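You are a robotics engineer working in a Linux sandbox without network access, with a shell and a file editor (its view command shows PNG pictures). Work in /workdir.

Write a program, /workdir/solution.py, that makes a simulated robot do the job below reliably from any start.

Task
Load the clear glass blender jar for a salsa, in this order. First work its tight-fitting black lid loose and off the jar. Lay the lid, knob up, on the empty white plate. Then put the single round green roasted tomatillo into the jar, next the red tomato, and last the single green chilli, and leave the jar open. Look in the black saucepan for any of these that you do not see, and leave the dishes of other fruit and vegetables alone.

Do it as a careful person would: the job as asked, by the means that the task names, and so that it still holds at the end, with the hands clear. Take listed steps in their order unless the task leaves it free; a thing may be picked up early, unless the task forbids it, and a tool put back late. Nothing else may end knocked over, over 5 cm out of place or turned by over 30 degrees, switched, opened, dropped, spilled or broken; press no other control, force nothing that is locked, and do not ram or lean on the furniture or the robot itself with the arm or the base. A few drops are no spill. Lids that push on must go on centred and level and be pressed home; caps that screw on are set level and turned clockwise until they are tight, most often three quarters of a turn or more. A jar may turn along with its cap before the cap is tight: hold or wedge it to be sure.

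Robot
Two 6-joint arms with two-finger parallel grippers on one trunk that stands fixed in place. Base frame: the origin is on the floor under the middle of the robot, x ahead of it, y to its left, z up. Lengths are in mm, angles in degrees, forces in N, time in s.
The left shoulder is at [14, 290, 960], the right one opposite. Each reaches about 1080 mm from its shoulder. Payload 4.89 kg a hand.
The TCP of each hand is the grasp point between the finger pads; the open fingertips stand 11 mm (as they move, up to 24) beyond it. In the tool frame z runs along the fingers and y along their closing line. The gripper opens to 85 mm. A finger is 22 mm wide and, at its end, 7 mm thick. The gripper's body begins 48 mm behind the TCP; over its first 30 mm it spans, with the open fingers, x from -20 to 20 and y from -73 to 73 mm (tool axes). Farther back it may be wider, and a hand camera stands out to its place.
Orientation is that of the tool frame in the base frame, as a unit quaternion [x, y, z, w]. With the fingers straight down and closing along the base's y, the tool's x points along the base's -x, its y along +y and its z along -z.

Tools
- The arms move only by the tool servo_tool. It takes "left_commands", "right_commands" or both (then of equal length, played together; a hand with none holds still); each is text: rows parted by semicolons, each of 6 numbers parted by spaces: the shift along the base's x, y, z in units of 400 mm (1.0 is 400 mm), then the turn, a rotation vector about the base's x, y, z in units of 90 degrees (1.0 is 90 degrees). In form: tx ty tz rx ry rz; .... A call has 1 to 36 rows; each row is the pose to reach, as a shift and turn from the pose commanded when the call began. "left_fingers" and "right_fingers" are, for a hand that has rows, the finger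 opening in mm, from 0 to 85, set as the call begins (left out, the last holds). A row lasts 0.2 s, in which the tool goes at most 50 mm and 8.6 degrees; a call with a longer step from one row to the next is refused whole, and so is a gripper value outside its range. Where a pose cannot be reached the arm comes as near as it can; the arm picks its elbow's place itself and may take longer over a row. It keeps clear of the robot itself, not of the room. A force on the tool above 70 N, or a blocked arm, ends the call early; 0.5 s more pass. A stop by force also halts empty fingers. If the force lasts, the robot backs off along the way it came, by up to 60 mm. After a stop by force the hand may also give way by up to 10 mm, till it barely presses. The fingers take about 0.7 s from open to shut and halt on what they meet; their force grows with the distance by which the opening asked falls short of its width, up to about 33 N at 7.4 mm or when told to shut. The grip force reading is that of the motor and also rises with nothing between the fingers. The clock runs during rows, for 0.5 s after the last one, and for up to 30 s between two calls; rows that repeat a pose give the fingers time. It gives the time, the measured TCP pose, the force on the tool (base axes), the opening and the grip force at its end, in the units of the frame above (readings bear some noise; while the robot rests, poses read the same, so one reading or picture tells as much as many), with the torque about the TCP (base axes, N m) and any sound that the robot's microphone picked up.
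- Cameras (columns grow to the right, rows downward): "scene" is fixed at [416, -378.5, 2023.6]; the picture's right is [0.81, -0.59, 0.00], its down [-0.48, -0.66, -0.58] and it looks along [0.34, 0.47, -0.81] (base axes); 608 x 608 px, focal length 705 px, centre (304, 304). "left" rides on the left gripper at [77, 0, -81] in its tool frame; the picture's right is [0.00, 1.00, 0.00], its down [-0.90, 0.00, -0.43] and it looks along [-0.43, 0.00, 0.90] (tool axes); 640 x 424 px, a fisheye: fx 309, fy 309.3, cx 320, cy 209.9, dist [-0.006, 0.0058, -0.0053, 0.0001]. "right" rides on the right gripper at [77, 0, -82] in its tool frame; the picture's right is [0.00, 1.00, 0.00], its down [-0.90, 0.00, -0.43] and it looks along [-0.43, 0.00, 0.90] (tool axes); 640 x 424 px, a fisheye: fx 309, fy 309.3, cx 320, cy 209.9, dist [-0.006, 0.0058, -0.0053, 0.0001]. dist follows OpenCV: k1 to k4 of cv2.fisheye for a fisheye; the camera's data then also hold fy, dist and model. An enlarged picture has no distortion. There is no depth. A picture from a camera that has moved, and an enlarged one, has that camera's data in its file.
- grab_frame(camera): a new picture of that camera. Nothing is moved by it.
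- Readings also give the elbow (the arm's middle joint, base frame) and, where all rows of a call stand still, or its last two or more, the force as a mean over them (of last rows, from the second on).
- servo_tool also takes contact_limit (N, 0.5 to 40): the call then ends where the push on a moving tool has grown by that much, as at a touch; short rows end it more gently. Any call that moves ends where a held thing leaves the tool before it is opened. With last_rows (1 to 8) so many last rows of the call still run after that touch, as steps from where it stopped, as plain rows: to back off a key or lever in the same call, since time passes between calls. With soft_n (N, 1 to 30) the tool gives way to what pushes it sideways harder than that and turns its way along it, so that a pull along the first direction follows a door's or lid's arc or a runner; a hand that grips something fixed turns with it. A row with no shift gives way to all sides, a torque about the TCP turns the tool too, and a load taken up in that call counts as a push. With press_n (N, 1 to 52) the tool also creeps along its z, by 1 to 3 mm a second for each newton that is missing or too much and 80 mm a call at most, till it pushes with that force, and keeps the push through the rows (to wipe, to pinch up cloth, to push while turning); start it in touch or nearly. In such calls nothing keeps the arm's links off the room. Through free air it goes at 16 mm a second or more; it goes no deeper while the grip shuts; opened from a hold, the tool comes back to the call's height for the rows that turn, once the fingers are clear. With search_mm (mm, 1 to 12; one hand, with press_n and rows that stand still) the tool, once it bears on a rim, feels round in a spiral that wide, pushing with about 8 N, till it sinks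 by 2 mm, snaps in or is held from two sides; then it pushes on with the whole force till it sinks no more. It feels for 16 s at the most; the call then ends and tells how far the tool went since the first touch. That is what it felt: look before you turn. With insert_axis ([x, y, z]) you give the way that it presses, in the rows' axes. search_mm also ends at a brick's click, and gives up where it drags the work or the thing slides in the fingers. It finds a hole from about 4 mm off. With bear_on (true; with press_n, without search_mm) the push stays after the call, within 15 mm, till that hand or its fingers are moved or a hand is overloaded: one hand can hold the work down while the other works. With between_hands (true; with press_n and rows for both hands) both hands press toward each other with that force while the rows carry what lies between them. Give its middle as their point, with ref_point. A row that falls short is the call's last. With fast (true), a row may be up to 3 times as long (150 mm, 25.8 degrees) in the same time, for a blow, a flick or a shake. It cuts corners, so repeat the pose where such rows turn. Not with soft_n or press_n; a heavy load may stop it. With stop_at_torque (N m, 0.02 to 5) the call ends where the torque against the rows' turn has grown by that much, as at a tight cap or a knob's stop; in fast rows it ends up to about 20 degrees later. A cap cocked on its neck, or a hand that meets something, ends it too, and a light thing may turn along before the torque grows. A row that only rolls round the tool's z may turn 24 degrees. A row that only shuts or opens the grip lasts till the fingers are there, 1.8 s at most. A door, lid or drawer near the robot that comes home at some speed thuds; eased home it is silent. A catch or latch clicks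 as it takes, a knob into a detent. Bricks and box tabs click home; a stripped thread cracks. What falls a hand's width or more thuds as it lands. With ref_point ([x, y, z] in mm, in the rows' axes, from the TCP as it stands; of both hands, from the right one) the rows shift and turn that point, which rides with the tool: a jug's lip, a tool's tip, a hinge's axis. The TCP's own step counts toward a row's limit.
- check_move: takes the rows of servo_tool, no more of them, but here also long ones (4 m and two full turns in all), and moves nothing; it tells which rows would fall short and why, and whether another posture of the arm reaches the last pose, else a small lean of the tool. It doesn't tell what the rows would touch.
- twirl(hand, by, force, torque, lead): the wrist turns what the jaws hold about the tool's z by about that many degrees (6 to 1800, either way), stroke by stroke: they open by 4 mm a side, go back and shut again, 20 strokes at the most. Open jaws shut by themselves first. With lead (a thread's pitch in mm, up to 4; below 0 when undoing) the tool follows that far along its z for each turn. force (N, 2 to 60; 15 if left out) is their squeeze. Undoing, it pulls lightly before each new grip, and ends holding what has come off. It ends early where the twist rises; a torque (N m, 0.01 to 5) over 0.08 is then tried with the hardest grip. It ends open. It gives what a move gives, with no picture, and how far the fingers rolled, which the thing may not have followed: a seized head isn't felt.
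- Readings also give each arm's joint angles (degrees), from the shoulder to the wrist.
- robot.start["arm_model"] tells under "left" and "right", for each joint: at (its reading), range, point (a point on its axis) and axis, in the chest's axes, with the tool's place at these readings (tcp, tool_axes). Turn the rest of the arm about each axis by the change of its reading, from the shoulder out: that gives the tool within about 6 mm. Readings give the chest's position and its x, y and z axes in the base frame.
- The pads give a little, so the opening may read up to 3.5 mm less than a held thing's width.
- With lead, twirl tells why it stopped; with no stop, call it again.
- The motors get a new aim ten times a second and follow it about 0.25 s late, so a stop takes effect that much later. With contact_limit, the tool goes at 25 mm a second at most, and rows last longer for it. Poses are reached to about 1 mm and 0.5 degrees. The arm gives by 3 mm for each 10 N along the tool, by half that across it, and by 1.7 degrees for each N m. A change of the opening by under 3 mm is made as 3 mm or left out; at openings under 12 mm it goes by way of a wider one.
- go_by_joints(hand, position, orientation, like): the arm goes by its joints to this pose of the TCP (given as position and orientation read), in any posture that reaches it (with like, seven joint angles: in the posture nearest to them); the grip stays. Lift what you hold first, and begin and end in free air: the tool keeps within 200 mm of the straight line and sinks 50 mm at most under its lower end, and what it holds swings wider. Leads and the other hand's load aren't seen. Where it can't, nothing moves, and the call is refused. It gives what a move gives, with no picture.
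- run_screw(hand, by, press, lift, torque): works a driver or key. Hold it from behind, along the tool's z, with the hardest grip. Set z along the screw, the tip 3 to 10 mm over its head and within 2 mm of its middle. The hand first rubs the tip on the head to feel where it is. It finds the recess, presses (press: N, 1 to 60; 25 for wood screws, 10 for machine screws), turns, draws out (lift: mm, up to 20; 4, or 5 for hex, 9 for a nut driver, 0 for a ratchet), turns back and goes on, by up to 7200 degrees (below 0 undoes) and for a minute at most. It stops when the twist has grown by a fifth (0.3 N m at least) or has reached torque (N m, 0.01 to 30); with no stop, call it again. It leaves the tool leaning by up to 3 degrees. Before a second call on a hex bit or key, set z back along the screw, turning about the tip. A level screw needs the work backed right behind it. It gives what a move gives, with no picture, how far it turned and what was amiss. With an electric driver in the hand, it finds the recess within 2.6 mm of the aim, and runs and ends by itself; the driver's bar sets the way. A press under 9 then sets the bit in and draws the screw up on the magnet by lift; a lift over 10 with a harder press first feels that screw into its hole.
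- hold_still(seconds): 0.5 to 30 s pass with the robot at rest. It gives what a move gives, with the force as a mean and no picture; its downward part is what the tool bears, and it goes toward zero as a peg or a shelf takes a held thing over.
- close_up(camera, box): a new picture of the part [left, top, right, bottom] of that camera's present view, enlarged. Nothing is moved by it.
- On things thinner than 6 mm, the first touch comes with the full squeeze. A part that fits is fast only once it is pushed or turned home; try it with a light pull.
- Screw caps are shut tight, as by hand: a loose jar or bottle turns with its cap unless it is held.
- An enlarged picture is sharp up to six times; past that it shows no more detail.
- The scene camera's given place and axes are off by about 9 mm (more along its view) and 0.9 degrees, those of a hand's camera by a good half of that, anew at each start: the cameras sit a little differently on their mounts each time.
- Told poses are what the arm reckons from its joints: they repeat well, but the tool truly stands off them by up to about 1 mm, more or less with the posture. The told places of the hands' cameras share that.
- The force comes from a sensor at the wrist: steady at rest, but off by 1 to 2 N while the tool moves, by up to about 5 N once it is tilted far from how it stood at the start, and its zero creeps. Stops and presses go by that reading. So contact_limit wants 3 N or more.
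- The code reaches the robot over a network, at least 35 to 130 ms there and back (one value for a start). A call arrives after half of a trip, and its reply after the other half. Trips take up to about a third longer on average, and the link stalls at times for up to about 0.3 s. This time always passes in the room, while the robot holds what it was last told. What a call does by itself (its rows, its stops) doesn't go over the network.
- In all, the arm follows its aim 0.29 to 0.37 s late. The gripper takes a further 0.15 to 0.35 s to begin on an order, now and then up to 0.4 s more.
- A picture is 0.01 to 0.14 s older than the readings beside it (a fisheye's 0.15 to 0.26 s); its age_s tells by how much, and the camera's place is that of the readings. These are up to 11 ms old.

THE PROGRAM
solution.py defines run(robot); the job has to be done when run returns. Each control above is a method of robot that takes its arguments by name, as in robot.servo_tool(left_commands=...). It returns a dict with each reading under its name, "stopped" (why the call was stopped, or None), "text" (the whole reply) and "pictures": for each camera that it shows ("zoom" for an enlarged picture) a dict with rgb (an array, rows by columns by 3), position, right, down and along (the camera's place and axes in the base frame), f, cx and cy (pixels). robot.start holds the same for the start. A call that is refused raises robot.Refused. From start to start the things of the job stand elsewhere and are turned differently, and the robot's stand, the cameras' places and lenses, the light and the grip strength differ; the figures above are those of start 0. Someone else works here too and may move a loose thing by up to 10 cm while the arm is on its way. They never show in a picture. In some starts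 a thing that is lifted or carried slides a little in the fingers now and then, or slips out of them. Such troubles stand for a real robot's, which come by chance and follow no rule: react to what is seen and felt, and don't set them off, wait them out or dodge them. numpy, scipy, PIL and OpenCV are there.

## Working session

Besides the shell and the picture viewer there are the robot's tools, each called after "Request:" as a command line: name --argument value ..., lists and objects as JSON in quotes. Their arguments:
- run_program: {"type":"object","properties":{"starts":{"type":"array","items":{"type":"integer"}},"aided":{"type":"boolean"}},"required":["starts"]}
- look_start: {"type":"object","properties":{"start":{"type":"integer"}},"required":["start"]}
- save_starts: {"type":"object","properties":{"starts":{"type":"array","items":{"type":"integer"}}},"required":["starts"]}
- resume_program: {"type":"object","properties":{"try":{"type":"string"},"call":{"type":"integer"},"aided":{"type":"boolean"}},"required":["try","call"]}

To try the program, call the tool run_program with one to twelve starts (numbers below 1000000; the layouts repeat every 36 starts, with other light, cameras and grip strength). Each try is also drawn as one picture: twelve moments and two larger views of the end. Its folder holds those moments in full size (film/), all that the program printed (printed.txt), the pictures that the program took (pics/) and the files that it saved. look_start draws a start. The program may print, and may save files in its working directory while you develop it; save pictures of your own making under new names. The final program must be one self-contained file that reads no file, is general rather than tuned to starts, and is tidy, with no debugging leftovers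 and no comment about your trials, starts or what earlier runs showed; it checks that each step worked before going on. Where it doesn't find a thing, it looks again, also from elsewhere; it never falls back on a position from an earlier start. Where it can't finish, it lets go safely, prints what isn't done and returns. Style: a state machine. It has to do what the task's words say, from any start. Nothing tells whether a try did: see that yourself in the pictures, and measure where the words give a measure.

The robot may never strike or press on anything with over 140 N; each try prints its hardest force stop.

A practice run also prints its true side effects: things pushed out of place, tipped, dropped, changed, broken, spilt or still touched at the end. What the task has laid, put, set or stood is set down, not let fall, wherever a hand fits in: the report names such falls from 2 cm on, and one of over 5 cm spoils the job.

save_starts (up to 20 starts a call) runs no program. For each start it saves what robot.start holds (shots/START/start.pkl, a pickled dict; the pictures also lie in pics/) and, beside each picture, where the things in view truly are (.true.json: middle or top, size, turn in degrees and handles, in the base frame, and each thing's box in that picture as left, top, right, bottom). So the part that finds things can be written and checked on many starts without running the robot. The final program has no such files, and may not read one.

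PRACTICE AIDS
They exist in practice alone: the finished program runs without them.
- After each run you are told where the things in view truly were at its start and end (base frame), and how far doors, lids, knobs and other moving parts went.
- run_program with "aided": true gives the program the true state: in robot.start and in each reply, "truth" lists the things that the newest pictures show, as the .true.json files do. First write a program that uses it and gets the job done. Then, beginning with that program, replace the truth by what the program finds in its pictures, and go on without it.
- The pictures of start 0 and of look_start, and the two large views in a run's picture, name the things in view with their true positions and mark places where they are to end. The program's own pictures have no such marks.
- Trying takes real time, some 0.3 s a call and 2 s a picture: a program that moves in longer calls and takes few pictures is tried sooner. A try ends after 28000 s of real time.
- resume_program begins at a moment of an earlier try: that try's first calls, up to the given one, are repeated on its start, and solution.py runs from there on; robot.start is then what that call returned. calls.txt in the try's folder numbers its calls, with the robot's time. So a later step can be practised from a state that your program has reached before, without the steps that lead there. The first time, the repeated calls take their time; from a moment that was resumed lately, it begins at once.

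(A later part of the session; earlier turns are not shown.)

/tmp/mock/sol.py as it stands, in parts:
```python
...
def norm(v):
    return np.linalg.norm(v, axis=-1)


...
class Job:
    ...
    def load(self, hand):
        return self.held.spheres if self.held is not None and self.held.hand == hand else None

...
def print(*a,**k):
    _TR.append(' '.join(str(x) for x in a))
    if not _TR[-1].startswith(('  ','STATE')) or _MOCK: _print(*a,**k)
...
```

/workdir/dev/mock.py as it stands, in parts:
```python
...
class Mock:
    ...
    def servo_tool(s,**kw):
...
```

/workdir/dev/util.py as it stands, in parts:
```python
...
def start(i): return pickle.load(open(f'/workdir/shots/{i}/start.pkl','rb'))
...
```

Request:
run_program --starts '[50,51,52,54,55,56,57,58,59,60,61,62]' --aided true

```text
start 50: the program ran to its end; ended at 288 s after 147 calls; force stops 0; side effects: none; picture: runs/020_start50/film.png
truly, at the start (base frame, mm): blender jar middle [769.0, 111.0, 1017.0], turned -3.0 degrees; blender lid middle [745.0, 113.0, 1150.0], turned -3.0 degrees; enamel plate middle [786.0, 548.0, 911.0], turned -41.0 degrees; roasted tomatillo middle [889.0, -285.0, 964.0], turned -93.0 degrees; plum tomato middle [851.0, -205.0, 972.0], turned -95.0 degrees; jalapeno chilli middle [936.0, 184.0, 911.0], turned -97.0 degrees
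truly, at the end (base frame, mm): blender jar middle [768.0, 116.0, 1017.0], turned 1.0 degrees; blender lid middle [789.0, 547.0, 927.0], turned -63.0 degrees; enamel plate middle [786.0, 548.0, 911.0], turned -41.0 degrees; roasted tomatillo middle [722.0, 119.0, 940.0], turned -55.0 degrees; plum tomato middle [760.0, 103.0, 951.0], turned -138.0 degrees; jalapeno chilli middle [731.0, 142.0, 953.0], turned 178.0 degrees; saucepan middle [903.0, -308.0, 1005.0], turned -52.0 degrees
truly, parts that move: hood light switch slides from 0 (shut) to 35 (open) mm: 0 at the start, 0 to 0 on the way, 0 at the end; blender rotor turns from 0 (shut) to 360 (open) degrees: -0 at the start, -0 to 7.8 on the way, 7.8 at the end; pot drawer slides from 0 (shut) to 350 (open) mm: 0 at the start, 0 to 0 on the way, 0 at the end; oven knob turns from 0 (shut) to 240 (open) degrees: 0 at the start, 0 to 0 on the way, 0 at the end; oven light button slides from 0 (shut) to 4 (open) mm: -0 at the start, -0 to -0 on the way, -0 at the end; pan drawer slides from 0 (shut) to 350 (open) mm: 0 at the start, 0 to 0 on the way, 0 at the end; front left burner knob turns from 0 (shut) to 160 (open) degrees: 0 at the start, 0 to 0 on the way, 0 at the end; back left burner knob turns from 0 (shut) to 160 (open) degrees: 0 at the start, 0 to 0 on the way, 0 at the end
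Could not pick an ingredient up: its place is not steady.
The jar is loaded and open.
END clock 288 calls 147 cpu 41 troubles 1

start 51: the program ran to its end; ended at 239 s after 129 calls; force stops 0; side effects: none; picture: runs/020_start51/film.png
truly, at the start (base frame, mm): blender jar middle [774.0, 42.0, 1017.0], turned 96.0 degrees; blender lid middle [777.0, 18.0, 1150.0], turned 96.0 degrees; enamel plate middle [879.0, 575.0, 911.0], turned 75.0 degrees; roasted tomatillo middle [889.0, -335.0, 964.0], turned -93.0 degrees; plum tomato middle [851.0, -255.0, 972.0], turned -95.0 degrees; jalapeno chilli middle [841.0, 337.0, 911.0], turned -110.0 degrees
truly, at the end (base frame, mm): blender jar middle [839.0, 35.0, 1017.0], turned 96.0 degrees; blender lid middle [878.0, 575.0, 927.0], turned 174.0 degrees; enamel plate middle [879.0, 575.0, 911.0], turned 75.0 degrees; roasted tomatillo middle [824.0, 18.0, 938.0], turned -35.0 degrees; plum tomato middle [862.0, 5.0, 951.0], turned -110.0 degrees; jalapeno chilli middle [879.0, 16.0, 985.0], turned -70.0 degrees
truly, parts that move: blender rotor turns from 0 (shut) to 360 (open) degrees: -0 at the start, -14.2 to 0.2 on the way, -14.2 at the end; oven knob turns from 0 (shut) to 240 (open) degrees: 0 at the start, 0 to 0 on the way, 0 at the end; pot drawer slides from 0 (shut) to 350 (open) mm: 0 at the start, 0 to 0 on the way, 0 at the end; pan drawer slides from 0 (shut) to 350 (open) mm: 0 at the start, 0 to 0 on the way, 0 at the end; oven light button slides from 0 (shut) to 4 (open) mm: -0 at the start, -0 to -0 on the way, -0 at the end; front left burner knob turns from 0 (shut) to 160 (open) degrees: 0 at the start, 0 to 0 on the way, 0 at the end; back left burner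 knob turns from 0 (shut) to 160 (open) degrees: 0 at the start, 0 to 0 on the way, 0 at the end; centre burner knob turns from 0 (shut) to 160 (open) degrees: 0 at the start, 0 to 0 on the way, 0 at the end
The jar is loaded and open.
END clock 238 calls 129 cpu 30 troubles 0

start 52: the program ran to its end; ended at 261 s after 129 calls; force stops 0; side effects: none; picture: runs/020_start52/film.png
truly, at the start (base frame, mm): blender jar middle [925.0, 25.0, 1017.0], turned 24.0 degrees; blender lid middle [903.0, 15.0, 1150.0], turned 24.0 degrees; enamel plate middle [873.0, 516.0, 911.0], turned -155.0 degrees; roasted tomatillo middle [889.0, -335.0, 964.0], turned -93.0 degrees; plum tomato middle [851.0, -255.0, 972.0], turned -95.0 degrees; jalapeno chilli middle [949.0, 227.0, 911.0], turned -174.0 degrees
truly, at the end (base frame, mm): blender jar middle [923.0, 22.0, 1017.0], turned 19.0 degrees; blender lid middle [874.0, 517.0, 927.0], turned -102.0 degrees; enamel plate middle [873.0, 516.0, 911.0], turned -155.0 degrees; roasted tomatillo middle [878.0, 3.0, 936.0], turned -86.0 degrees; plum tomato middle [922.0, 9.0, 949.0], turned -114.0 degrees; jalapeno chilli middle [934.0, 40.0, 1007.0], turned 112.0 degrees
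truly, parts that move: blender rotor turns from 0 (shut) to 360 (open) degrees: -0 at the start, -0.6 to -0 on the way, -0.6 at the end; pot drawer slides from 0 (shut) to 350 (open) mm: 0 at the start, 0 to 0 on the way, 0 at the end; oven knob turns from 0 (shut) to 240 (open) degrees: 0 at the start, 0 to 0 on the way, 0 at the end; oven light button slides from 0 (shut) to 4 (open) mm: -0 at the start, -0 to -0 on the way, -0 at the end; pan drawer slides from 0 (shut) to 350 (open) mm: 0 at the start, 0 to 0 on the way, 0 at the end; front left burner knob turns from 0 (shut) to 160 (open) degrees: 0 at the start, 0 to 0 on the way, 0 at the end; back left burner knob turns from 0 (shut) to 160 (open) degrees: 0 at the start, 0 to 0 on the way, 0 at the end; centre burner knob turns from 0 (shut) to 160 (open) degrees: 0 at the start, 0 to 0 on the way, 0 at the end
The jar is loaded and open.
END clock 261 calls 129 cpu 31 troubles 0

start 54: the program ran to its end; ended at 228 s after 111 calls; force stops 0; side effects: none; picture: runs/020_start54/film.png
truly, at the start (base frame, mm): blender jar middle [779.0, 37.0, 1017.0], turned -178.0 degrees; blender lid middle [803.0, 38.0, 1150.0], turned -178.0 degrees; enamel plate middle [699.0, 382.0, 911.0], turned -121.0 degrees; roasted tomatillo middle [839.0, -335.0, 964.0], turned -93.0 degrees; plum tomato middle [801.0, -255.0, 972.0], turned -95.0 degrees; jalapeno chilli middle [989.0, 169.0, 911.0], turned 178.0 degrees
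truly, at the end (base frame, mm): blender jar middle [779.0, 35.0, 1017.0], turned -177.0 degrees; blender lid middle [700.0, 381.0, 927.0], turned 163.0 degrees; enamel plate middle [699.0, 382.0, 911.0], turned -121.0 degrees; roasted tomatillo middle [782.0, 23.0, 940.0], turned 137.0 degrees; plum tomato middle [802.0, 58.0, 950.0], turned 169.0 degrees; jalapeno chilli middle [806.0, 14.0, 942.0], turned -161.0 degrees; saucepan middle [853.0, -358.0, 1005.0], turned -52.0 degrees
truly, parts that move: blender rotor turns from 0 (shut) to 360 (open) degrees: -0 at the start, -0.5 to -0 on the way, -0.4 at the end; oven knob turns from 0 (shut) to 240 (open) degrees: 0 at the start, 0 to 0 on the way, 0 at the end; oven light button slides from 0 (shut) to 4 (open) mm: -0 at the start, -0 to -0 on the way, -0 at the end; pot drawer slides from 0 (shut) to 350 (open) mm: 0 at the start, 0 to 0 on the way, 0 at the end; pan drawer slides from 0 (shut) to 350 (open) mm: 0 at the start, 0 to 0 on the way, 0 at the end; front left burner knob turns from 0 (shut) to 160 (open) degrees: 0 at the start, 0 to 0 on the way, 0 at the end; back left burner knob turns from 0 (shut) to 160 (open) degrees: 0 at the start, 0 to 0 on the way, 0 at the end; centre burner knob turns from 0 (shut) to 160 (open) degrees: 0 at the start, 0 to 0 on the way, 0 at the end
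The jar is loaded and open.
END clock 228 calls 111 cpu 32 troubles 0

start 55: the program ran to its end; ended at 266 s after 129 calls; force stops 0; side effects: none; picture: runs/020_start55/film.png
truly, at the start (base frame, mm): blender jar middle [732.0, 26.0, 1017.0], turned 72.0 degrees; blender lid middle [725.0, 3.0, 1150.0], turned 72.0 degrees; enamel plate middle [776.0, 580.0, 911.0], turned -173.0 degrees; roasted tomatillo middle [839.0, -335.0, 964.0], turned -93.0 degrees; plum tomato middle [801.0, -255.0, 972.0], turned -95.0 degrees; jalapeno chilli middle [894.0, 94.0, 911.0], turned 166.0 degrees
truly, at the end (base frame, mm): blender jar middle [734.0, 27.0, 1017.0], turned 73.0 degrees; blender lid middle [777.0, 578.0, 927.0], turned 168.0 degrees; enamel plate middle [776.0, 580.0, 911.0], turned -173.0 degrees; roasted tomatillo middle [712.0, -11.0, 935.0], turned 117.0 degrees; plum tomato middle [745.0, 17.0, 949.0], turned -47.0 degrees; jalapeno chilli middle [704.0, -13.0, 960.0], turned 121.0 degrees; saucepan middle [853.0, -358.0, 1005.0], turned -52.0 degrees
truly, parts that move: blender rotor turns from 0 (shut) to 360 (open) degrees: -0 at the start, -2.7 to 0.1 on the way, -2.5 at the end; oven knob turns from 0 (shut) to 240 (open) degrees: 0 at the start, 0 to 0 on the way, 0 at the end; pot drawer slides from 0 (shut) to 350 (open) mm: 0 at the start, 0 to 0 on the way, 0 at the end; pan drawer slides from 0 (shut) to 350 (open) mm: 0 at the start, 0 to 0 on the way, 0 at the end; oven light button slides from 0 (shut) to 4 (open) mm: -0 at the start, -0 to -0 on the way, -0 at the end; front left burner knob turns from 0 (shut) to 160 (open) degrees: 0 at the start, 0 to 0 on the way, 0 at the end; back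 left burner knob turns from 0 (shut) to 160 (open) degrees: 0 at the start, 0 to 0 on the way, 0 at the end; centre burner knob turns from 0 (shut) to 160 (open) degrees: 0 at the start, 0 to 0 on the way, 0 at the end
The jar is loaded and open.
END clock 266 calls 129 cpu 36 troubles 0

start 56: the program ran to its end; ended at 257 s after 127 calls; force stops 0; side effects: none; picture: runs/020_start56/film.png
truly, at the start (base frame, mm): blender jar middle [849.0, 50.0, 1017.0], turned -30.0 degrees; blender lid middle [828.0, 62.0, 1150.0], turned -30.0 degrees; enamel plate middle [784.0, 423.0, 911.0], turned 146.0 degrees; roasted tomatillo middle [889.0, -335.0, 964.0], turned -93.0 degrees; plum tomato middle [851.0, -255.0, 972.0], turned -95.0 degrees; jalapeno chilli middle [1013.0, 236.0, 911.0], turned -44.0 degrees
truly, at the end (base frame, mm): blender jar middle [848.0, 46.0, 1017.0], turned -32.0 degrees; blender lid middle [785.0, 422.0, 927.0], turned -94.0 degrees; enamel plate middle [784.0, 423.0, 911.0], turned 146.0 degrees; roasted tomatillo middle [813.0, 38.0, 935.0], turned -40.0 degrees; plum tomato middle [826.0, 79.0, 951.0], turned -162.0 degrees; jalapeno chilli middle [845.0, 38.0, 940.0], turned 45.0 degrees
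truly, parts that move: blender rotor turns from 0 (shut) to 360 (open) degrees: -0 at the start, -0.2 to 0.6 on the way, 0.6 at the end; pot drawer slides from 0 (shut) to 350 (open) mm: 0 at the start, 0 to 0 on the way, 0 at the end; oven knob turns from 0 (shut) to 240 (open) degrees: 0 at the start, 0 to 0 on the way, 0 at the end; oven light button slides from 0 (shut) to 4 (open) mm: -0 at the start, -0 to -0 on the way, -0 at the end; front left burner knob turns from 0 (shut) to 160 (open) degrees: 0 at the start, 0 to 0 on the way, 0 at the end; pan drawer slides from 0 (shut) to 350 (open) mm: 0 at the start, 0 to 0 on the way, 0 at the end; back left burner knob turns from 0 (shut) to 160 (open) degrees: 0 at the start, 0 to 0 on the way, 0 at the end; centre burner knob turns from 0 (shut) to 160 (open) degrees: 0 at the start, 0 to 0 on the way, 0 at the end
The jar is loaded and open.
END clock 256 calls 127 cpu 30 troubles 0

start 57: the program ran to its end; ended at 252 s after 132 calls; force stops 0; side effects: plum tomato broken; picture: runs/020_start57/film.png
truly, at the start (base frame, mm): blender jar middle [797.0, 115.0, 1017.0], turned -20.0 degrees; blender lid middle [774.0, 124.0, 1150.0], turned -20.0 degrees; enamel plate middle [823.0, 396.0, 911.0], turned 7.0 degrees; roasted tomatillo middle [939.0, -285.0, 964.0], turned -93.0 degrees; plum tomato middle [901.0, -205.0, 972.0], turned -95.0 degrees; jalapeno chilli middle [1036.0, 528.0, 911.0], turned -93.0 degrees
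truly, at the end (base frame, mm): blender jar middle [854.0, 123.0, 1017.0], turned -12.0 degrees; blender lid middle [823.0, 395.0, 927.0], turned -91.0 degrees; enamel plate middle [823.0, 396.0, 911.0], turned 7.0 degrees; roasted tomatillo middle [833.0, 104.0, 935.0], turned -86.0 degrees; plum tomato middle [840.0, 146.0, 946.0], turned 160.0 degrees; jalapeno chilli middle [804.0, 110.0, 944.0], turned 118.0 degrees
truly, parts that move: blender rotor turns from 0 (shut) to 360 (open) degrees: -0 at the start, -2.4 to -0 on the way, -2.4 at the end; oven knob turns from 0 (shut) to 240 (open) degrees: 0 at the start, 0 to 0 on the way, 0 at the end; oven light button slides from 0 (shut) to 4 (open) mm: -0 at the start, -0 to -0 on the way, -0 at the end; front left burner knob turns from 0 (shut) to 160 (open) degrees: 0 at the start, 0 to 0 on the way, 0 at the end; pot drawer slides from 0 (shut) to 350 (open) mm: 0 at the start, 0 to 0 on the way, 0 at the end; pan drawer slides from 0 (shut) to 350 (open) mm: 0 at the start, 0 to 0 on the way, 0 at the end; back left burner knob turns from 0 (shut) to 160 (open) degrees: 0 at the start, 0 to 0 on the way, 0 at the end; centre burner knob turns from 0 (shut) to 160 (open) degrees: 0 at the start, 0 to 0 on the way, 0 at the end
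The jar is loaded and open.
END clock 252 calls 132 cpu 28 troubles 0

start 58: the program ran to its end; ended at 296 s after 147 calls; force stops 0; side effects: none; picture: runs/020_start58/film.png
truly, at the start (base frame, mm): blender jar middle [735.0, 208.0, 1017.0], turned -172.0 degrees; blender lid middle [759.0, 211.0, 1150.0], turned -172.0 degrees; enamel plate middle [769.0, 502.0, 911.0], turned -175.0 degrees; roasted tomatillo middle [889.0, -284.0, 964.0], turned -93.0 degrees; plum tomato middle [851.0, -205.0, 972.0], turned -95.0 degrees; jalapeno chilli middle [1002.0, 164.0, 911.0], turned 173.0 degrees
truly, at the end (base frame, mm): blender jar middle [738.0, 207.0, 1017.0], turned -172.0 degrees; blender lid middle [772.0, 505.0, 927.0], turned -112.0 degrees; enamel plate middle [769.0, 502.0, 911.0], turned -175.0 degrees; roasted tomatillo middle [741.0, 203.0, 935.0], turned -166.0 degrees; plum tomato middle [785.0, 212.0, 948.0], turned -81.0 degrees; jalapeno chilli middle [748.0, 233.0, 944.0], turned 22.0 degrees; saucepan middle [903.0, -308.0, 1005.0], turned -52.0 degrees
truly, parts that move: blender rotor turns from 0 (shut) to 360 (open) degrees: -0 at the start, -0 to 0.4 on the way, 0.4 at the end; pot drawer slides from 0 (shut) to 350 (open) mm: 0 at the start, 0 to 0 on the way, 0 at the end; pan drawer slides from 0 (shut) to 350 (open) mm: 0 at the start, 0 to 0 on the way, 0 at the end; oven knob turns from 0 (shut) to 240 (open) degrees: 0 at the start, 0 to 0 on the way, 0 at the end; oven light button slides from 0 (shut) to 4 (open) mm: -0 at the start, -0 to -0 on the way, -0 at the end; front left burner knob turns from 0 (shut) to 160 (open) degrees: 0 at the start, 0 to 0 on the way, 0 at the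 end
The jar is loaded and open.
END clock 296 calls 147 cpu 35 troubles 0

start 59: the program ran to its end; ended at 264 s after 130 calls; force stops 0; side effects: plum tomato broken; picture: runs/020_start59/film.png
truly, at the start (base frame, mm): blender jar middle [850.0, 35.0, 1017.0], turned -10.0 degrees; blender lid middle [826.0, 39.0, 1150.0], turned -10.0 degrees; enamel plate middle [797.0, 486.0, 911.0], turned 38.0 degrees; roasted tomatillo middle [889.0, -335.0, 964.0], turned -93.0 degrees; plum tomato middle [851.0, -255.0, 972.0], turned -95.0 degrees; jalapeno chilli middle [770.0, 268.0, 911.0], turned -85.0 degrees
truly, at the end (base frame, mm): blender jar middle [851.0, 31.0, 1017.0], turned -12.0 degrees; blender lid middle [796.0, 485.0, 927.0], turned -85.0 degrees; enamel plate middle [797.0, 486.0, 911.0], turned 38.0 degrees; roasted tomatillo middle [808.0, 18.0, 937.0], turned -56.0 degrees; plum tomato middle [850.0, 32.0, 948.0], turned -92.0 degrees; jalapeno chilli middle [796.0, 40.0, 954.0], turned -123.0 degrees
truly, parts that move: blender rotor turns from 0 (shut) to 360 (open) degrees: -0 at the start, -7.4 to -0 on the way, -7 at the end; pot drawer slides from 0 (shut) to 350 (open) mm: 0 at the start, 0 to 0 on the way, 0 at the end; oven knob turns from 0 (shut) to 240 (open) degrees: 0 at the start, 0 to 0 on the way, 0 at the end; oven light button slides from 0 (shut) to 4 (open) mm: -0 at the start, -0 to -0 on the way, -0 at the end; front left burner knob turns from 0 (shut) to 160 (open) degrees: 0 at the start, 0 to 0 on the way, 0 at the end; pan drawer slides from 0 (shut) to 350 (open) mm: 0 at the start, 0 to 0 on the way, 0 at the end; back left burner knob turns from 0 (shut) to 160 (open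) degrees: 0 at the start, 0 to 0 on the way, 0 at the end; centre burner knob turns from 0 (shut) to 160 (open) degrees: 0 at the start, 0 to 0 on the way, 0 at the end
The jar is loaded and open.
END clock 264 calls 130 cpu 33 troubles 0

start 60: the program ran to its end; ended at 249 s after 130 calls; force stops 0; side effects: none; picture: runs/020_start60/film.png
truly, at the start (base frame, mm): blender jar middle [896.0, 55.0, 1017.0], turned 47.0 degrees; blender lid middle [880.0, 37.0, 1150.0], turned 47.0 degrees; enamel plate middle [782.0, 593.0, 911.0], turned -9.0 degrees; roasted tomatillo middle [889.0, -284.0, 964.0], turned -93.0 degrees; plum tomato middle [851.0, -205.0, 972.0], turned -95.0 degrees; jalapeno chilli middle [740.0, 261.0, 911.0], turned -163.0 degrees
truly, at the end (base frame, mm): blender jar middle [894.0, 50.0, 1017.0], turned 47.0 degrees; blender lid middle [782.0, 594.0, 927.0], turned 143.0 degrees; enamel plate middle [782.0, 593.0, 911.0], turned -9.0 degrees; roasted tomatillo middle [853.0, 37.0, 937.0], turned 69.0 degrees; plum tomato middle [890.0, 16.0, 952.0], turned -146.0 degrees; jalapeno chilli middle [864.0, 63.0, 953.0], turned 163.0 degrees; saucepan middle [903.0, -308.0, 1005.0], turned -52.0 degrees
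truly, parts that move: blender rotor turns from 0 (shut) to 360 (open) degrees: -0 at the start, -2.6 to -0 on the way, -2.6 at the end; pot drawer slides from 0 (shut) to 350 (open) mm: 0 at the start, 0 to 0 on the way, 0 at the end; oven knob turns from 0 (shut) to 240 (open) degrees: 0 at the start, 0 to 0 on the way, 0 at the end; pan drawer slides from 0 (shut) to 350 (open) mm: 0 at the start, 0 to 0 on the way, 0 at the end; oven light button slides from 0 (shut) to 4 (open) mm: -0 at the start, -0 to -0 on the way, -0 at the end; front left burner knob turns from 0 (shut) to 160 (open) degrees: 0 at the start, 0 to 0 on the way, 0 at the end; back left burner knob turns from 0 (shut) to 160 (open) degrees: 0 at the start, 0 to 0 on the way, 0 at the end; centre burner knob turns from 0 (shut) to 160 (open) degrees: 0 at the start, 0 to 0 on the way, 0 at the end
The jar is loaded and open.
END clock 249 calls 130 cpu 30 troubles 0

start 61: the program ran to its end; ended at 268 s after 148 calls; force stops 0; side effects: none; picture: runs/020_start61/film.png
truly, at the start (base frame, mm): blender jar middle [721.0, 9.0, 1017.0], turned -70.0 degrees; blender lid middle [713.0, 32.0, 1150.0], turned -70.0 degrees; enamel plate middle [718.0, 511.0, 911.0], turned -179.0 degrees; roasted tomatillo middle [839.0, -334.0, 964.0], turned -93.0 degrees; plum tomato middle [801.0, -255.0, 972.0], turned -95.0 degrees; jalapeno chilli middle [880.0, 287.0, 911.0], turned 120.0 degrees
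truly, at the end (base frame, mm): blender jar middle [720.0, 10.0, 1017.0], turned -71.0 degrees; blender lid middle [716.0, 510.0, 927.0], turned -71.0 degrees; enamel plate middle [718.0, 511.0, 911.0], turned -179.0 degrees; roasted tomatillo middle [725.0, 54.0, 935.0], turned 156.0 degrees; plum tomato middle [693.0, 25.0, 950.0], turned -57.0 degrees; jalapeno chilli middle [727.0, 30.0, 954.0], turned 147.0 degrees; saucepan middle [853.0, -359.0, 1005.0], turned -52.0 degrees
truly, parts that move: blender rotor turns from 0 (shut) to 360 (open) degrees: -0 at the start, -0 to 1.7 on the way, 1.7 at the end; oven knob turns from 0 (shut) to 240 (open) degrees: 0 at the start, 0 to 0 on the way, 0 at the end; oven light button slides from 0 (shut) to 4 (open) mm: -0 at the start, -0 to -0 on the way, -0 at the end; front left burner knob turns from 0 (shut) to 160 (open) degrees: 0 at the start, 0 to 0 on the way, 0 at the end; pot drawer slides from 0 (shut) to 350 (open) mm: 0 at the start, 0 to 0 on the way, 0 at the end; pan drawer slides from 0 (shut) to 350 (open) mm: 0 at the start, 0 to 0 on the way, 0 at the end; back left burner knob turns from 0 (shut) to 160 (open) degrees: 0 at the start, 0 to 0 on the way, 0 at the end; centre burner knob turns from 0 (shut) to 160 (open) degrees: 0 at the start, 0 to 0 on the way, 0 at the end
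Could not lay the lid on the plate: its place is not steady.
The jar is loaded and open.
END clock 268 calls 148 cpu 35 troubles 1

start 62: the program ran to its end; ended at 312 s after 165 calls; force stops 0; side effects: none; picture: runs/020_start62/film.png
truly, at the start (base frame, mm): blender jar middle [961.0, 144.0, 1017.0], turned 55.0 degrees; blender lid middle [947.0, 125.0, 1150.0], turned 55.0 degrees; enamel plate middle [865.0, 643.0, 911.0], turned 0.0 degrees; roasted tomatillo middle [939.0, -285.0, 964.0], turned -93.0 degrees; plum tomato middle [901.0, -205.0, 972.0], turned -95.0 degrees; jalapeno chilli middle [1034.0, 487.0, 911.0], turned -83.0 degrees
truly, at the end (base frame, mm): blender jar middle [959.0, 141.0, 1017.0], turned 51.0 degrees; blender lid middle [866.0, 641.0, 927.0], turned 169.0 degrees; enamel plate middle [865.0, 643.0, 911.0], turned 0.0 degrees; roasted tomatillo middle [932.0, 99.0, 938.0], turned -169.0 degrees; plum tomato middle [926.0, 135.0, 951.0], turned 43.0 degrees; jalapeno chilli middle [959.0, 93.0, 948.0], turned 32.0 degrees
truly, parts that move: blender rotor turns from 0 (shut) to 360 (open) degrees: -0 at the start, -10.5 to -0 on the way, -10.5 at the end; pot drawer slides from 0 (shut) to 350 (open) mm: 0 at the start, 0 to 0 on the way, 0 at the end; oven knob turns from 0 (shut) to 240 (open) degrees: 0 at the start, 0 to 0 on the way, 0 at the end; pan drawer slides from 0 (shut) to 350 (open) mm: 0 at the start, 0 to 0 on the way, 0 at the end; oven light button slides from 0 (shut) to 4 (open) mm: -0 at the start, -0 to -0 on the way, -0 at the end; front left burner knob turns from 0 (shut) to 160 (open) degrees: 0 at the start, 0 to 0 on the way, 0 at the end; back left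 burner knob turns from 0 (shut) to 160 (open) degrees: 0 at the start, 0 to 0 on the way, 0 at the end; centre burner knob turns from 0 (shut) to 160 (open) degrees: 0 at the start, 0 to 0 on the way, 0 at the end
Could not put it into the jar: the load has left the fingers.
The jar is loaded and open.
END clock 312 calls 165 cpu 29 troubles 1
```

```bash
cd /workdir; cat > dev/grips.py <<'E'
"""per run: squeeze forces, and release heights"""
import sys,glob,pickle,numpy as np
for d in sorted(sum((glob.glob('/workdir/runs/'+a) for a in sys.argv[2:]),[])):
    L=pickle.load(open(d+'/log.pkl','rb')); out=[]; name=sys.argv[1]; held=None; F=[]
    for i,e in enumerate(L):
        if e['name']!='servo_tool' or name not in e['truth']: continue
        r=e['r']
        for h in ('left','right'):
            c=np.array(e['truth'][name]['centre']); near=np.linalg.norm(c-r[h+'_position'])<30
            if near and r[h+'_grip_force']>2 and held is None: held=h; F=[]; out.append('%s ask %.1f op %.1f'%(h[0],e['kw'].get(h+'_fingers',-1),r[h+'_opening']))
            if held==h:
                if r[h+'_grip_force']>2: F.append('%.0f'%r[h+'_grip_force']); last=c; op=r[h+'_opening']
                else: out.append('F '+' '.join(F)+' op %.1f rel z %.0f'%(op,last[2])); held=None
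    print(d.split('/')[-1],*out)
E
python dev/grips.py 'plum tomato' '019*' '020*'
```

```text
019_start41 r ask 44.3 op 46.2 F 5 11 12 11 11 op 44.5 rel z 1126
019_start43 r ask 44.3 op 46.2 F 4 9 10 9 10 op 45.6 rel z 1125
019_start44 r ask 44.3 op 46.0 F 4 10 11 10 10 10 op 44.9 rel z 1140
019_start45 r ask 44.3 op 46.4 F 5 9 9 10 9 op 45.1 rel z 1139
019_start48 r ask 44.3 op 45.9 F 4 9 10 10 10 op 44.8 rel z 1139
019_start49 r ask 44.3 op 46.0 F 5 5 5 5 6 op 46.0 rel z 1155
019_start53 r ask 44.3 op 46.0 F 4 9 9 9 9 op 44.9 rel z 1124
019_start66 r ask 44.3 op 46.0 F 4 9 10 10 9 op 44.8 rel z 1124
020_start50 r ask 44.3 op 46.0 F 6 6 6 6 6 op 46.0 rel z 1125
020_start51 r ask 44.3 op 46.4 F 4 10 10 10 9 op 44.6 rel z 1124
020_start52 r ask 47.3 op 47.9 F 2 7 7 7 7 op 46.4 rel z 1140
020_start54 r ask 44.3 op 45.5 F 5 11 11 11 11 11 op 44.7 rel z 1126
020_start55 r ask 44.3 op 45.9 F 6 6 6 6 7 op 45.9 rel z 1125
020_start56 r ask 44.3 op 45.5 F 5 11 11 10 11 11 op 44.9 rel z 1126
020_start57 r ask 41.3 op 42.2 F 4 12 12 12 12 12 op 40.8 rel z 1141
020_start58 r ask 41.3 op 43.2 F 6 6 7 6 op 43.2 rel z 1140
020_start59 r ask 41.3 op 42.9 F 4 12 12 12 12 12 op 41.3 rel z 1125
020_start60 r ask 44.3 op 45.6 F 4 9 9 9 9 9 op 44.5 rel z 1141
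020_start61 r ask 44.3 op 45.9 F 5 5 5 5 5 op 45.9 rel z 1126
020_start62 r ask 44.3 op 46.4 F 4 9 9 9 9 9 op 44.8 rel z 1155
```

```bash
cd /workdir && for s in 57 59; do awk '/STATE pick/{n++} n==2' runs/020_start$s/trace.txt | cut -c1-210 | head -34; done
```

```text
STATE pick t=157
  #84 162.6 l rows20 {'left_fingers': 85.0} [500.0, 470.2, 1339.5] F [-0.3, -1.8, -0.2] op 85.3 0.1  
  #85 166.8 r rows16 {'right_fingers': 70.0} [890.0, -210.9, 1069.2] F [0.0, 0.4, 0.6] op 70.4 0.1  
  #86 grab_frame right
  SEE find_pan  [ 898.2 -243.4  947. ]  0.71 err 3
  SEE find_item tomato [ 899.2 -207.2  972. ] yaw 84 0.7 err 3
  #87 168.0 r rows2  [895.0, -213.8, 1055.9] F [0.2, 0.7, 0.1] op 70.4 0.1  
  #88 171.9 r rows4 {'contact_limit': 6.0} [898.4, -207.2, 979.3] F [-0.4, 0.6, 0.2] op 70.4 0.1  
  #89 173.2 r rows1 {'right_fingers': 53.3} [898.4, -207.2, 979.4] F [-0.4, 0.3, 0.3] op 53.0 0.0  
  #90 174.6 r rows1 {'right_fingers': 50.3} [898.4, -207.2, 979.4] F [-0.2, 0.6, 0.6] op 50.3 0.1  
  #91 176.0 r rows1 {'right_fingers': 47.3} [898.4, -207.2, 979.5] F [-0.2, 0.6, 0.3] op 47.6 0.3  
  #92 178.1 r rows1 {'right_fingers': 44.3} [898.4, -207.3, 979.4] F [-0.1, 0.9, 0.4] op 44.5 0.1 in row 1 (right hand): the held thing left the tool; the commanded  
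  #93 178.9 r rows1 {'right_fingers': 44.3} [898.4, -207.3, 979.5] F [0.1, 0.7, 0.6] op 44.5 0.2  
  #94 180.4 r rows1 {'right_fingers': 41.3} [898.5, -207.3, 979.8] F [0.0, 0.9, 0.8] op 42.2 4.3  
  #95 181.6 r rows1 {'right_fingers': 38.3} [898.5, -207.5, 979.8] F [0.2, 0.6, 1.2] op 40.8 12.3  
  #96 183.2 r rows5  [893.7, -214.0, 1068.7] F [0.4, 0.4, -1.0] op 40.8 12.2   | tomato [894, -212, 1061] y-95 t67
STATE deliver t=183
  #97 187.4 r rows13  [829.2, 120.3, 1200.1] F [2.2, -1.4, -2.7] op 40.8 11.9   | tomato [830, 128, 1196] y-102 t72
  #98 grab_frame left
  #99 grab_frame right
  SEE find_jar  [832.3 124.6 900. ]  0.46 err 4
  #100 188.9 r rows2  [830.4, 118.4, 1191.6] F [2.3, -0.9, -2.5] op 40.8 11.8   | tomato [831, 126, 1187] y-102 t72
  #101 191.7 r rows3 {'contact_limit': 6.0} [831.7, 118.9, 1145.1] F [2.8, -1.1, -2.6] op 40.8 11.9   | tomato [832, 127, 1141] y-102 t72
  #102 192.9 r rows1 {'right_fingers': 54.8} [831.7, 118.9, 1145.2] F [3.0, -0.9, -1.4] op 54.7 0.1  thud | tomatillo [828, 104, 936] y-89 t168 tomato [840, 146, 946] y160 t7
  #103 194.3 r rows4  [831.4, 118.4, 1199.4] F [2.1, -0.9, -1.8] op 54.7 0.1   | tomatillo [830, 104, 935] y-88 t164
STATE peek t=194
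  #104 199.3 r rows20 {'right_fingers': 85.0} [499.5, -450.2, 1339.9] F [0.5, 0.0, -0.5] op 84.7 0.1  
  #105 204.2 l rows20 {'left_fingers': 85.0} [782.3, 102.0, 1177.2] F [0.2, -0.1, 0.0] op 85.3 0.0  
  #106 grab_frame left
  SEE find_jar  [830.8 127.1 900. ]  0.56 err 1
  SEE is_in_jar tomato True  
STATE pick t=159
  #81 161.7 l rows2 {'left_fingers': 85.0} [499.8, 469.7, 1339.7] F [0.0, 0.7, 0.9] op 85.0 0.1  
  #82 165.9 r rows15 {'right_fingers': 70.0} [847.0, -265.0, 1068.6] F [0.0, 0.0, 0.5] op 69.8 0.1  
  #83 grab_frame right
  SEE find_pan  [ 851.1 -290.2  947. ]  0.71 err 1
  SEE find_item tomato [ 849.7 -254.3  972. ] yaw 85 0.68 err 1
  #84 167.3 r rows2  [849.1, -261.8, 1055.8] F [0.1, 0.6, 0.8] op 69.8 0.0  
  #85 171.3 r rows4 {'contact_limit': 6.0} [849.5, -254.9, 980.0] F [-0.2, 0.2, 0.4] op 69.8 0.0  
  #86 172.6 r rows1 {'right_fingers': 53.3} [849.5, -254.9, 980.0] F [0.0, 0.1, 0.4] op 53.0 0.0  
  #87 174.1 r rows1 {'right_fingers': 50.3} [849.5, -254.9, 980.0] F [0.0, 0.2, 0.6] op 49.9 0.1  
  #88 175.6 r rows1 {'right_fingers': 47.3} [849.5, -254.9, 980.1] F [-0.2, 0.1, 0.5] op 47.2 0.4  
  #89 177.9 r rows1 {'right_fingers': 44.3} [849.6, -255.0, 979.5] F [0.3, 0.2, 0.2] op 54.2 0.2 in row 1 (right hand): the held thing left the tool; the commanded  
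  #90 178.9 r rows1 {'right_fingers': 44.3} [849.6, -255.0, 979.5] F [0.2, 0.0, 0.0] op 44.5 0.2  
  #91 181.2 r rows1 {'right_fingers': 41.3} [849.6, -255.0, 979.9] F [0.5, 0.0, 0.1] op 42.9 3.5  
  #92 182.5 r rows1 {'right_fingers': 38.3} [849.6, -255.0, 980.1] F [0.6, 0.1, 0.6] op 41.3 11.8  
  #93 184.2 r rows5  [848.9, -262.6, 1068.3] F [0.0, 0.7, -0.5] op 41.3 11.6   | tomato [849, -263, 1060] y-94 t67
STATE deliver t=184
  #94 188.8 r rows13  [825.3, 32.5, 1202.4] F [0.9, 0.5, -0.2] op 41.3 11.8   | tomato [827, 35, 1195] y-126 t66
  #95 grab_frame left
  #96 grab_frame right
  SEE find_jar  [827.3  33.8 900. ]  0.56 err 2
  #97 190.8 r rows3  [825.1, 30.4, 1192.0] F [0.1, 0.5, 0.1] op 41.3 11.8   | tomato [827, 33, 1185] y-126 t67
  #98 194.2 r rows4 {'contact_limit': 6.0} [825.8, 30.3, 1132.0] F [0.3, 0.5, -0.2] op 41.3 11.6   | tomato [828, 33, 1125] y-126 t67
  #99 195.5 r rows1 {'right_fingers': 55.3} [825.8, 30.3, 1132.1] F [0.2, 0.6, 0.7] op 55.8 0.1  thud | tomato [850, 33, 948] y-94 t45
  #100 197.1 r rows4  [824.6, 30.2, 1201.7] F [0.1, 0.6, -0.3] op 55.8 0.1  
STATE peek t=197
  #101 201.7 r rows18 {'right_fingers': 85.0} [500.1, -450.5, 1340.0] F [0.8, 1.0, 0.8] op 85.0 0.1  
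  #102 207.2 l rows23 {'left_fingers': 85.0} [772.2, 30.4, 1177.3] F [0.0, 0.2, -0.1] op 85.0 0.1  
  #103 grab_frame left
  SEE find_jar  [827.6  35.5 900. ]  0.49 err 1
  SEE is_in_jar tomato True  
```

```bash
cd /workdir && python - <<'E'
import pickle,glob,numpy as np
for d in sorted(glob.glob('runs/01[3-9]*')+glob.glob('runs/020*')):
    try: L=pickle.load(open(d+'/log.pkl','rb'))
    except: continue
    for i,e in enumerate(L):
        r=e['r']
        if e['name']=='servo_tool' and r['stopped'] and 'left the tool' in r['stopped']:
            h='left' if 'left hand' in r['stopped'] else 'right'
            near=[n for n,t in e['truth'].items() if 'centre' in t and np.linalg.norm(np.array(t['centre'])-r[h+'_position'])<35]
            print(d[5:],i,e['kw'],near,[(L[k]['kw'].get(h+'_fingers'),L[k]['r'].get(h+'_opening'),L[k]['r'].get(h+'_grip_force')) for k in range(i-1,min(i+3,len(L)))], r.get('heard'))
print(r.keys())
L=pickle.load(open('runs/020_start59/log.pkl','rb')); print(L[89]['r']); print(L[88]['truth']['plum tomato']); print(L[90]['truth']['plum tomato'])
E
grep -c . runs/020_start59/calls.txt; sed -n 86,92p runs/020_start59/calls.txt | cut -c1-400; ls runs | head -60 | tr '\n' ' '
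```

```text
016_start30 82 {} [] [(None, 24.7, 11.5), (None, 18.2, 0.0), (85.0, 85.1, 0.0), (None, 85.1, 0.1)] thud, thud
020_start57 92 {'right_fingers': 44.3} ['plum tomato'] [(47.3, 47.6, 0.3), (44.3, 44.5, 0.1), (44.3, 44.5, 0.2), (41.3, 42.2, 4.3)] None
020_start58 109 {'right_fingers': 44.3} ['plum tomato'] [(47.3, 47.1, 0.7), (44.3, 54.3, 0.0), (44.3, 44.7, 1.3), (41.3, 43.2, 5.5)] None
020_start59 89 {'right_fingers': 44.3} ['plum tomato'] [(47.3, 47.2, 0.4), (44.3, 54.2, 0.2), (44.3, 44.5, 0.2), (41.3, 42.9, 3.5)] None
020_start62 125 {} [] [(None, 25.5, 5.0), (None, 22.8, 0.0), (85.0, 85.1, 0.0), (None, None, None)] thud
dict_keys(['stopped', 'taken'])
{'stopped': 'stopped in row 1 (right hand): the held thing left the tool; the commanded pose is now the measured one', 'clock': 177.9, 'left_position': [499.8, 469.6, 1339.7], 'left_orientation': [0.288, 0.917, -0.082, 0.262], 'left_wrist_force': [0.3, 0.5, 0.4], 'left_mean force': [-0.12, 0.39, 0.23], 'left_wrist_torque': [-0.02, 0.02, -0.04], 'left_opening': 85.0, 'left_grip_force': 0.1, 'left_joint angles': [-42.2, -17.0, 0.0, 82.2, 73.1, 59.0, -74.9], 'left_elbow': [-28.0, 330.9, 1366.2], 'right_position': [849.6, -255.0, 979.5], 'right_orientation': [0.715, -0.697, -0.033, -0.034], 'right_wrist_force': [0.3, 0.2, 0.2], 'right_mean force': [-0.19, 0.1, 0.89], 'right_wrist_torque': [-0.03, 0.05, 0.02], 'right_opening': 54.2, 'right_grip_force': 0.2, 'right_joint angles': [0.6, 45.0, 0.0, 50.9, 96.1, 84.6, -90.9], 'right_elbow': [360.9, -410.1, 1260.0], "right joints allow a turn about the tool's z of": [260.0, -80.0], 'chest position': [0.0, -0.2, 960.1], 'chest axes': [[1.0, 0.0, 0.0], [0.0, 1.0, 0.0], [0.0, 0.0, 1.0]], 'stopped in row 1 (right hand)': 'the held thing left the tool; the commanded pose is now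 the measured one'}
{'name': 'plum tomato', 'centre': [850.0, -255.0, 972.0], 'size': [72.0, 50.0, 50.0], 'yaw': -95.0, 'tilt': 67, 'foot_top_z': [939.0, 1005.0]}
{'name': 'plum tomato', 'centre': [850.0, -255.0, 972.0], 'size': [72.0, 50.0, 50.0], 'yaw': -94.0, 'tilt': 67, 'foot_top_z': [939.0, 1005.0]}
130
86 172.6 s servo_tool
87 174.1 s servo_tool
88 175.6 s servo_tool
89 177.9 s servo_tool
90 178.9 s servo_tool
91 181.2 s servo_tool
92 182.5 s servo_tool
003_start1 004_start1 005_start1 006_start1 007_start1 008_start1 009_start41 009_start5 009_start7 009_start9 010_start7 011_start7 012_start7 013_start7 014_start7 015_start0 015_start10 015_start13 015_start17 015_start20 015_start3 015_start30 015_start4 016_start0 016_start10 016_start13 016_start17 016_start20 016_start3 016_start30 016_start4 017_start108 017_start109 017_start110 017_start111 017_start115 017_start118 017_start119 017_start123 017_start126 017_start127 017_start135 017_start137 018_start36 018_start37 018_start38 018_start39 018_start40 018_start42 018_start46 018_start47 019_start41 019_start43 019_start44 019_start45 019_start48 019_start49 019_start53 019_start66 020_start50 
```

```bash
cd /workdir && cat > dev/sq.py <<'E'
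import pickle,glob,numpy as np,sys
name=sys.argv[1]
for d in sorted(sum((glob.glob('/workdir/runs/'+a) for a in sys.argv[2:]),[])):
    L=pickle.load(open(d+'/log.pkl','rb')); out=[]; t=0
    for i,e in enumerate(L):
        r=e['r']
        if e['name']=='servo_tool':
            for h in ('left','right'):
                if h+'_fingers' in e['kw'] and name in e['truth']:
                    c=np.array(e['truth'][name]['centre'])
                    if np.linalg.norm(c-r[h+'_position'])<30 and c[2]<1000: out.append('%.1f>%.1f/%.1f %.1fs%s'%(e['kw'][h+'_fingers'],r[h+'_opening'],r[h+'_grip_force'],r['clock']-t,'!' if r['stopped'] else ''))
        t=r.get('clock',t)
    print(d.split('/')[-1][:3],d.split('start')[-1],*out,sep=' | ')
E
python dev/sq.py 'plum tomato' '019*' '020*'; python dev/sq.py 'roasted tomatillo' '020*'|head -12;  python dev/sq.py 'jalapeno chilli' '020*'|head -12
```

```text
019 | 41 | 53.3>53.0/0.0 1.4s | 50.3>50.0/0.1 1.7s | 47.3>47.6/0.7 1.6s | 44.3>46.2/4.7 2.3s | 41.3>44.5/10.9 1.8s
019 | 43 | 53.3>53.0/0.1 1.3s | 50.3>50.3/0.3 1.7s | 47.3>47.9/0.7 1.6s | 44.3>46.2/4.5 1.3s | 41.3>45.6/9.4 1.4s
019 | 44 | 53.3>52.9/0.1 1.3s | 50.3>49.9/0.1 1.5s | 47.3>47.6/0.6 1.5s | 44.3>46.0/3.8 1.9s | 41.3>44.9/10.4 1.7s
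019 | 45 | 53.3>53.2/0.0 1.3s | 50.3>50.4/0.1 1.4s | 47.3>47.5/0.8 1.5s | 44.3>46.4/4.9 1.1s | 41.3>45.1/9.2 1.3s
019 | 48 | 53.3>53.3/0.0 1.3s | 50.3>50.3/0.0 1.5s | 47.3>47.7/0.7 1.5s | 44.3>45.9/3.8 1.3s | 41.3>44.8/9.2 1.1s
019 | 49 | 53.3>53.2/0.1 1.3s | 50.3>49.9/0.1 1.5s | 47.3>47.5/1.6 1.5s | 44.3>46.0/5.1 1.1s
019 | 53 | 53.3>53.2/0.3 1.3s | 50.3>50.4/0.5 1.6s | 47.3>47.6/0.6 1.6s | 44.3>46.0/4.0 1.2s | 41.3>44.9/9.0 1.1s
019 | 66 | 53.3>53.2/0.1 1.3s | 50.3>50.5/0.1 1.6s | 47.3>47.5/0.4 1.6s | 44.3>46.0/3.6 1.3s | 41.3>44.8/9.2 1.5s
020 | 50 | 53.3>53.0/0.1 1.3s | 50.3>50.3/0.1 1.6s | 47.3>48.0/1.8 1.5s | 44.3>46.0/6.4 1.4s
020 | 51 | 53.3>52.9/0.0 1.2s | 50.3>50.0/0.3 1.4s | 47.3>47.5/1.3 1.4s | 44.3>46.4/3.8 1.6s | 41.3>44.6/9.5 1.7s
020 | 52 | 53.3>53.2/0.2 1.1s | 50.3>50.3/0.0 1.5s | 47.3>47.9/2.1 1.6s | 44.3>46.4/6.8 1.1s
020 | 54 | 53.3>52.8/0.1 1.3s | 50.3>49.9/0.1 1.5s | 47.3>47.6/0.9 1.5s | 44.3>45.5/4.9 1.1s | 41.3>44.7/11.4 1.9s
020 | 55 | 53.3>53.3/0.1 1.3s | 50.3>49.9/0.1 1.6s | 47.3>47.7/1.2 1.7s | 44.3>45.9/6.2 1.3s
020 | 56 | 53.3>53.2/0.1 1.3s | 50.3>50.4/0.1 1.6s | 47.3>47.5/0.9 1.5s | 44.3>45.5/5.0 1.8s | 41.3>44.9/10.7 1.8s
020 | 57 | 53.3>53.0/0.0 1.3s | 50.3>50.3/0.1 1.4s | 47.3>47.6/0.3 1.4s | 44.3>44.5/0.1 2.1s! | 44.3>44.5/0.2 0.8s | 41.3>42.2/4.3 1.5s | 38.3>40.8/12.3 1.2s
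020 | 58 | 53.3>54.0/0.1 1.3s | 50.3>50.7/0.1 1.6s | 47.3>47.1/0.7 1.7s | 44.3>54.3/0.0 2.1s! | 44.3>44.7/1.3 1.0s | 41.3>43.2/5.5 2.0s
020 | 59 | 53.3>53.0/0.0 1.3s | 50.3>49.9/0.1 1.5s | 47.3>47.2/0.4 1.5s | 44.3>54.2/0.2 2.3s! | 44.3>44.5/0.2 1.0s | 41.3>42.9/3.5 2.3s | 38.3>41.3/11.8 1.3s
020 | 60 | 53.3>53.2/0.0 1.3s | 50.3>50.4/0.5 1.5s | 47.3>47.6/0.1 1.5s | 44.3>45.6/4.0 1.3s | 41.3>44.5/8.8 1.3s
020 | 61 | 53.3>53.3/0.0 1.5s | 50.3>50.0/0.2 1.6s | 47.3>47.7/1.0 1.6s | 44.3>45.9/5.3 1.3s
020 | 62 | 53.3>53.2/0.0 1.3s | 50.3>50.5/0.1 1.4s | 47.3>47.5/0.9 1.5s | 44.3>46.4/3.6 1.2s | 41.3>45.2/9.2 1.2s
020 | 50 | 42.3>42.9/0.1 1.5s | 39.3>38.6/0.0 1.6s | 36.3>36.7/1.9 1.6s | 33.3>36.3/10.4 1.1s
020 | 51 | 42.3>42.1/0.0 1.3s | 39.3>39.2/0.2 1.4s | 36.3>36.7/0.5 1.4s | 33.3>36.0/8.2 1.0s
020 | 52 | 42.3>42.3/0.1 1.3s | 39.3>39.3/0.0 1.5s | 36.3>36.7/1.1 1.6s | 33.3>36.4/7.1 1.3s
020 | 54 | 42.3>42.1/0.1 1.3s | 39.3>39.3/0.0 1.5s | 36.3>36.9/1.7 1.5s | 33.3>36.4/8.4 1.9s
020 | 55 | 42.3>41.9/0.1 1.4s | 39.3>39.1/0.1 1.6s | 36.3>36.9/1.5 1.6s | 33.3>36.3/7.9 1.2s
020 | 56 | 42.3>42.0/0.1 1.3s | 39.3>39.2/0.1 1.6s | 36.3>36.7/1.5 1.5s | 33.3>36.3/6.9 1.8s
020 | 57 | 42.3>42.2/0.0 1.3s | 39.3>39.1/0.0 1.4s | 36.3>36.7/0.1 1.4s | 33.3>36.0/8.2 1.7s
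020 | 58 | 42.3>42.0/0.2 1.4s | 39.3>39.3/0.2 1.5s | 36.3>36.9/1.2 1.6s | 33.3>36.0/8.4 2.0s
020 | 59 | 42.3>42.5/0.1 1.4s | 39.3>39.4/0.1 1.5s | 36.3>36.7/0.1 1.5s | 33.3>35.9/5.8 1.9s
020 | 60 | 42.3>42.0/0.2 1.3s | 39.3>39.3/0.0 1.5s | 36.3>36.8/1.2 1.5s | 33.3>36.4/6.0 1.3s
020 | 61 | 42.3>42.5/0.1 1.3s | 39.3>39.2/0.0 1.6s | 36.3>36.6/1.0 1.6s | 33.3>36.3/7.1 1.1s
020 | 62 | 42.3>42.6/0.1 1.3s | 39.3>39.1/0.0 1.4s | 36.3>36.9/0.9 1.5s | 33.3>36.5/5.4 1.0s
020 | 50 | 32.3>32.4/0.0 1.3s | 29.3>29.2/0.0 1.6s | 26.3>26.5/0.7 1.6s | 23.3>26.1/9.4 1.3s
020 | 51 | 32.3>32.0/0.1 1.3s | 29.3>28.8/0.2 1.4s | 26.3>25.9/0.0 1.4s | 23.3>25.6/6.8 1.9s
020 | 52 | 32.3>32.0/0.1 1.3s | 29.3>29.2/0.2 1.6s | 26.3>27.2/3.2 1.3s | 23.3>26.9/11.5 1.3s
020 | 54 | 32.3>32.0/0.0 1.6s | 29.3>28.9/0.1 1.5s | 26.3>27.3/2.1 1.5s | 23.3>26.8/11.3 1.1s
020 | 55 | 32.3>32.5/0.0 1.3s | 29.3>29.1/0.1 1.6s | 26.3>26.7/0.6 1.7s | 23.3>26.4/8.7 1.7s
020 | 56 | 32.3>32.3/0.0 1.5s | 29.3>29.3/0.0 1.5s | 26.3>26.4/0.2 1.6s | 23.3>26.0/8.0 1.3s
020 | 57 | 32.3>32.3/0.1 1.4s | 29.3>29.2/0.0 1.4s | 26.3>26.5/0.0 1.5s | 23.3>25.5/11.0 1.4s
020 | 58 | 32.3>32.1/0.1 1.3s | 29.3>28.8/0.1 1.6s | 26.3>28.5/5.8 1.6s | 42.5>42.9/0.0 1.3s | 32.3>32.1/0.0 1.4s | 29.3>29.1/0.2 1.5s | 26.3>26.7/1.4 1.6s | 23.3>26.4/9.1 1.3s
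020 | 59 | 32.3>32.4/0.0 1.3s | 29.3>29.2/0.0 1.5s | 26.3>26.5/0.1 1.6s | 23.3>26.1/8.3 1.9s
020 | 60 | 32.3>32.4/0.1 1.5s | 29.3>29.2/0.0 1.5s | 26.3>26.8/0.4 1.5s | 23.3>26.4/7.5 1.5s
020 | 61 | 32.3>31.8/0.0 1.5s | 29.3>28.9/0.0 1.6s | 26.3>27.4/2.0 1.7s | 23.3>26.6/8.7 1.1s
020 | 62 | 32.3>31.9/0.1 1.2s | 29.3>28.9/0.1 1.4s | 26.3>27.0/1.3 1.5s | 23.3>25.5/5.6 1.3s | 32.3>32.3/0.1 1.2s | 29.3>29.3/0.0 1.4s | 26.3>26.2/0.3 1.5s | 23.3>25.5/4.3 1.5s | 20.3>25.5/10.4 1.2s
```

```bash
cd /workdir && cat > solution.py <<'E'
import numpy as np
def run(robot):
    t=[robot.start['clock']]
    def f(h,o,row='0 0 0 0 0 0'):
        kw={h+'_commands':row}
        if o is not None: kw[h+'_fingers']=o
        r=robot.servo_tool(**kw); s='%s>%.1f/%.1f %.1fs%s'%(o,r[h+'_opening'],r[h+'_grip_force'],r['clock']-t[0],'!' if r['stopped'] else ''); t[0]=r['clock']; return s
    for step in (2.0,3.0,3.3,3.6,4.0):
        f('left',70.); out=[]; o=70.
        for k in range(4):
            o=round(o-step,1); out.append(f('left',o))
        print('still',step,*out,sep=' | ')
        f('left',70.); out=[]; o=70.
        for k in range(3):
            o=round(o-step,1); out.append(f('left',o,'0 0 %f 0 0 0'%(0.005*(-1)**k))+' '+f('left',None)); f('left',None)
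        print('move ',step,*out,sep=' | ')
    print(*[f('right',o) for o in (55.,51.4,47.8,44.2,55.,51.4,47.8,44.2,55.,47.8,44.2)],sep=' | ')
E
```

```text
(no output)
```

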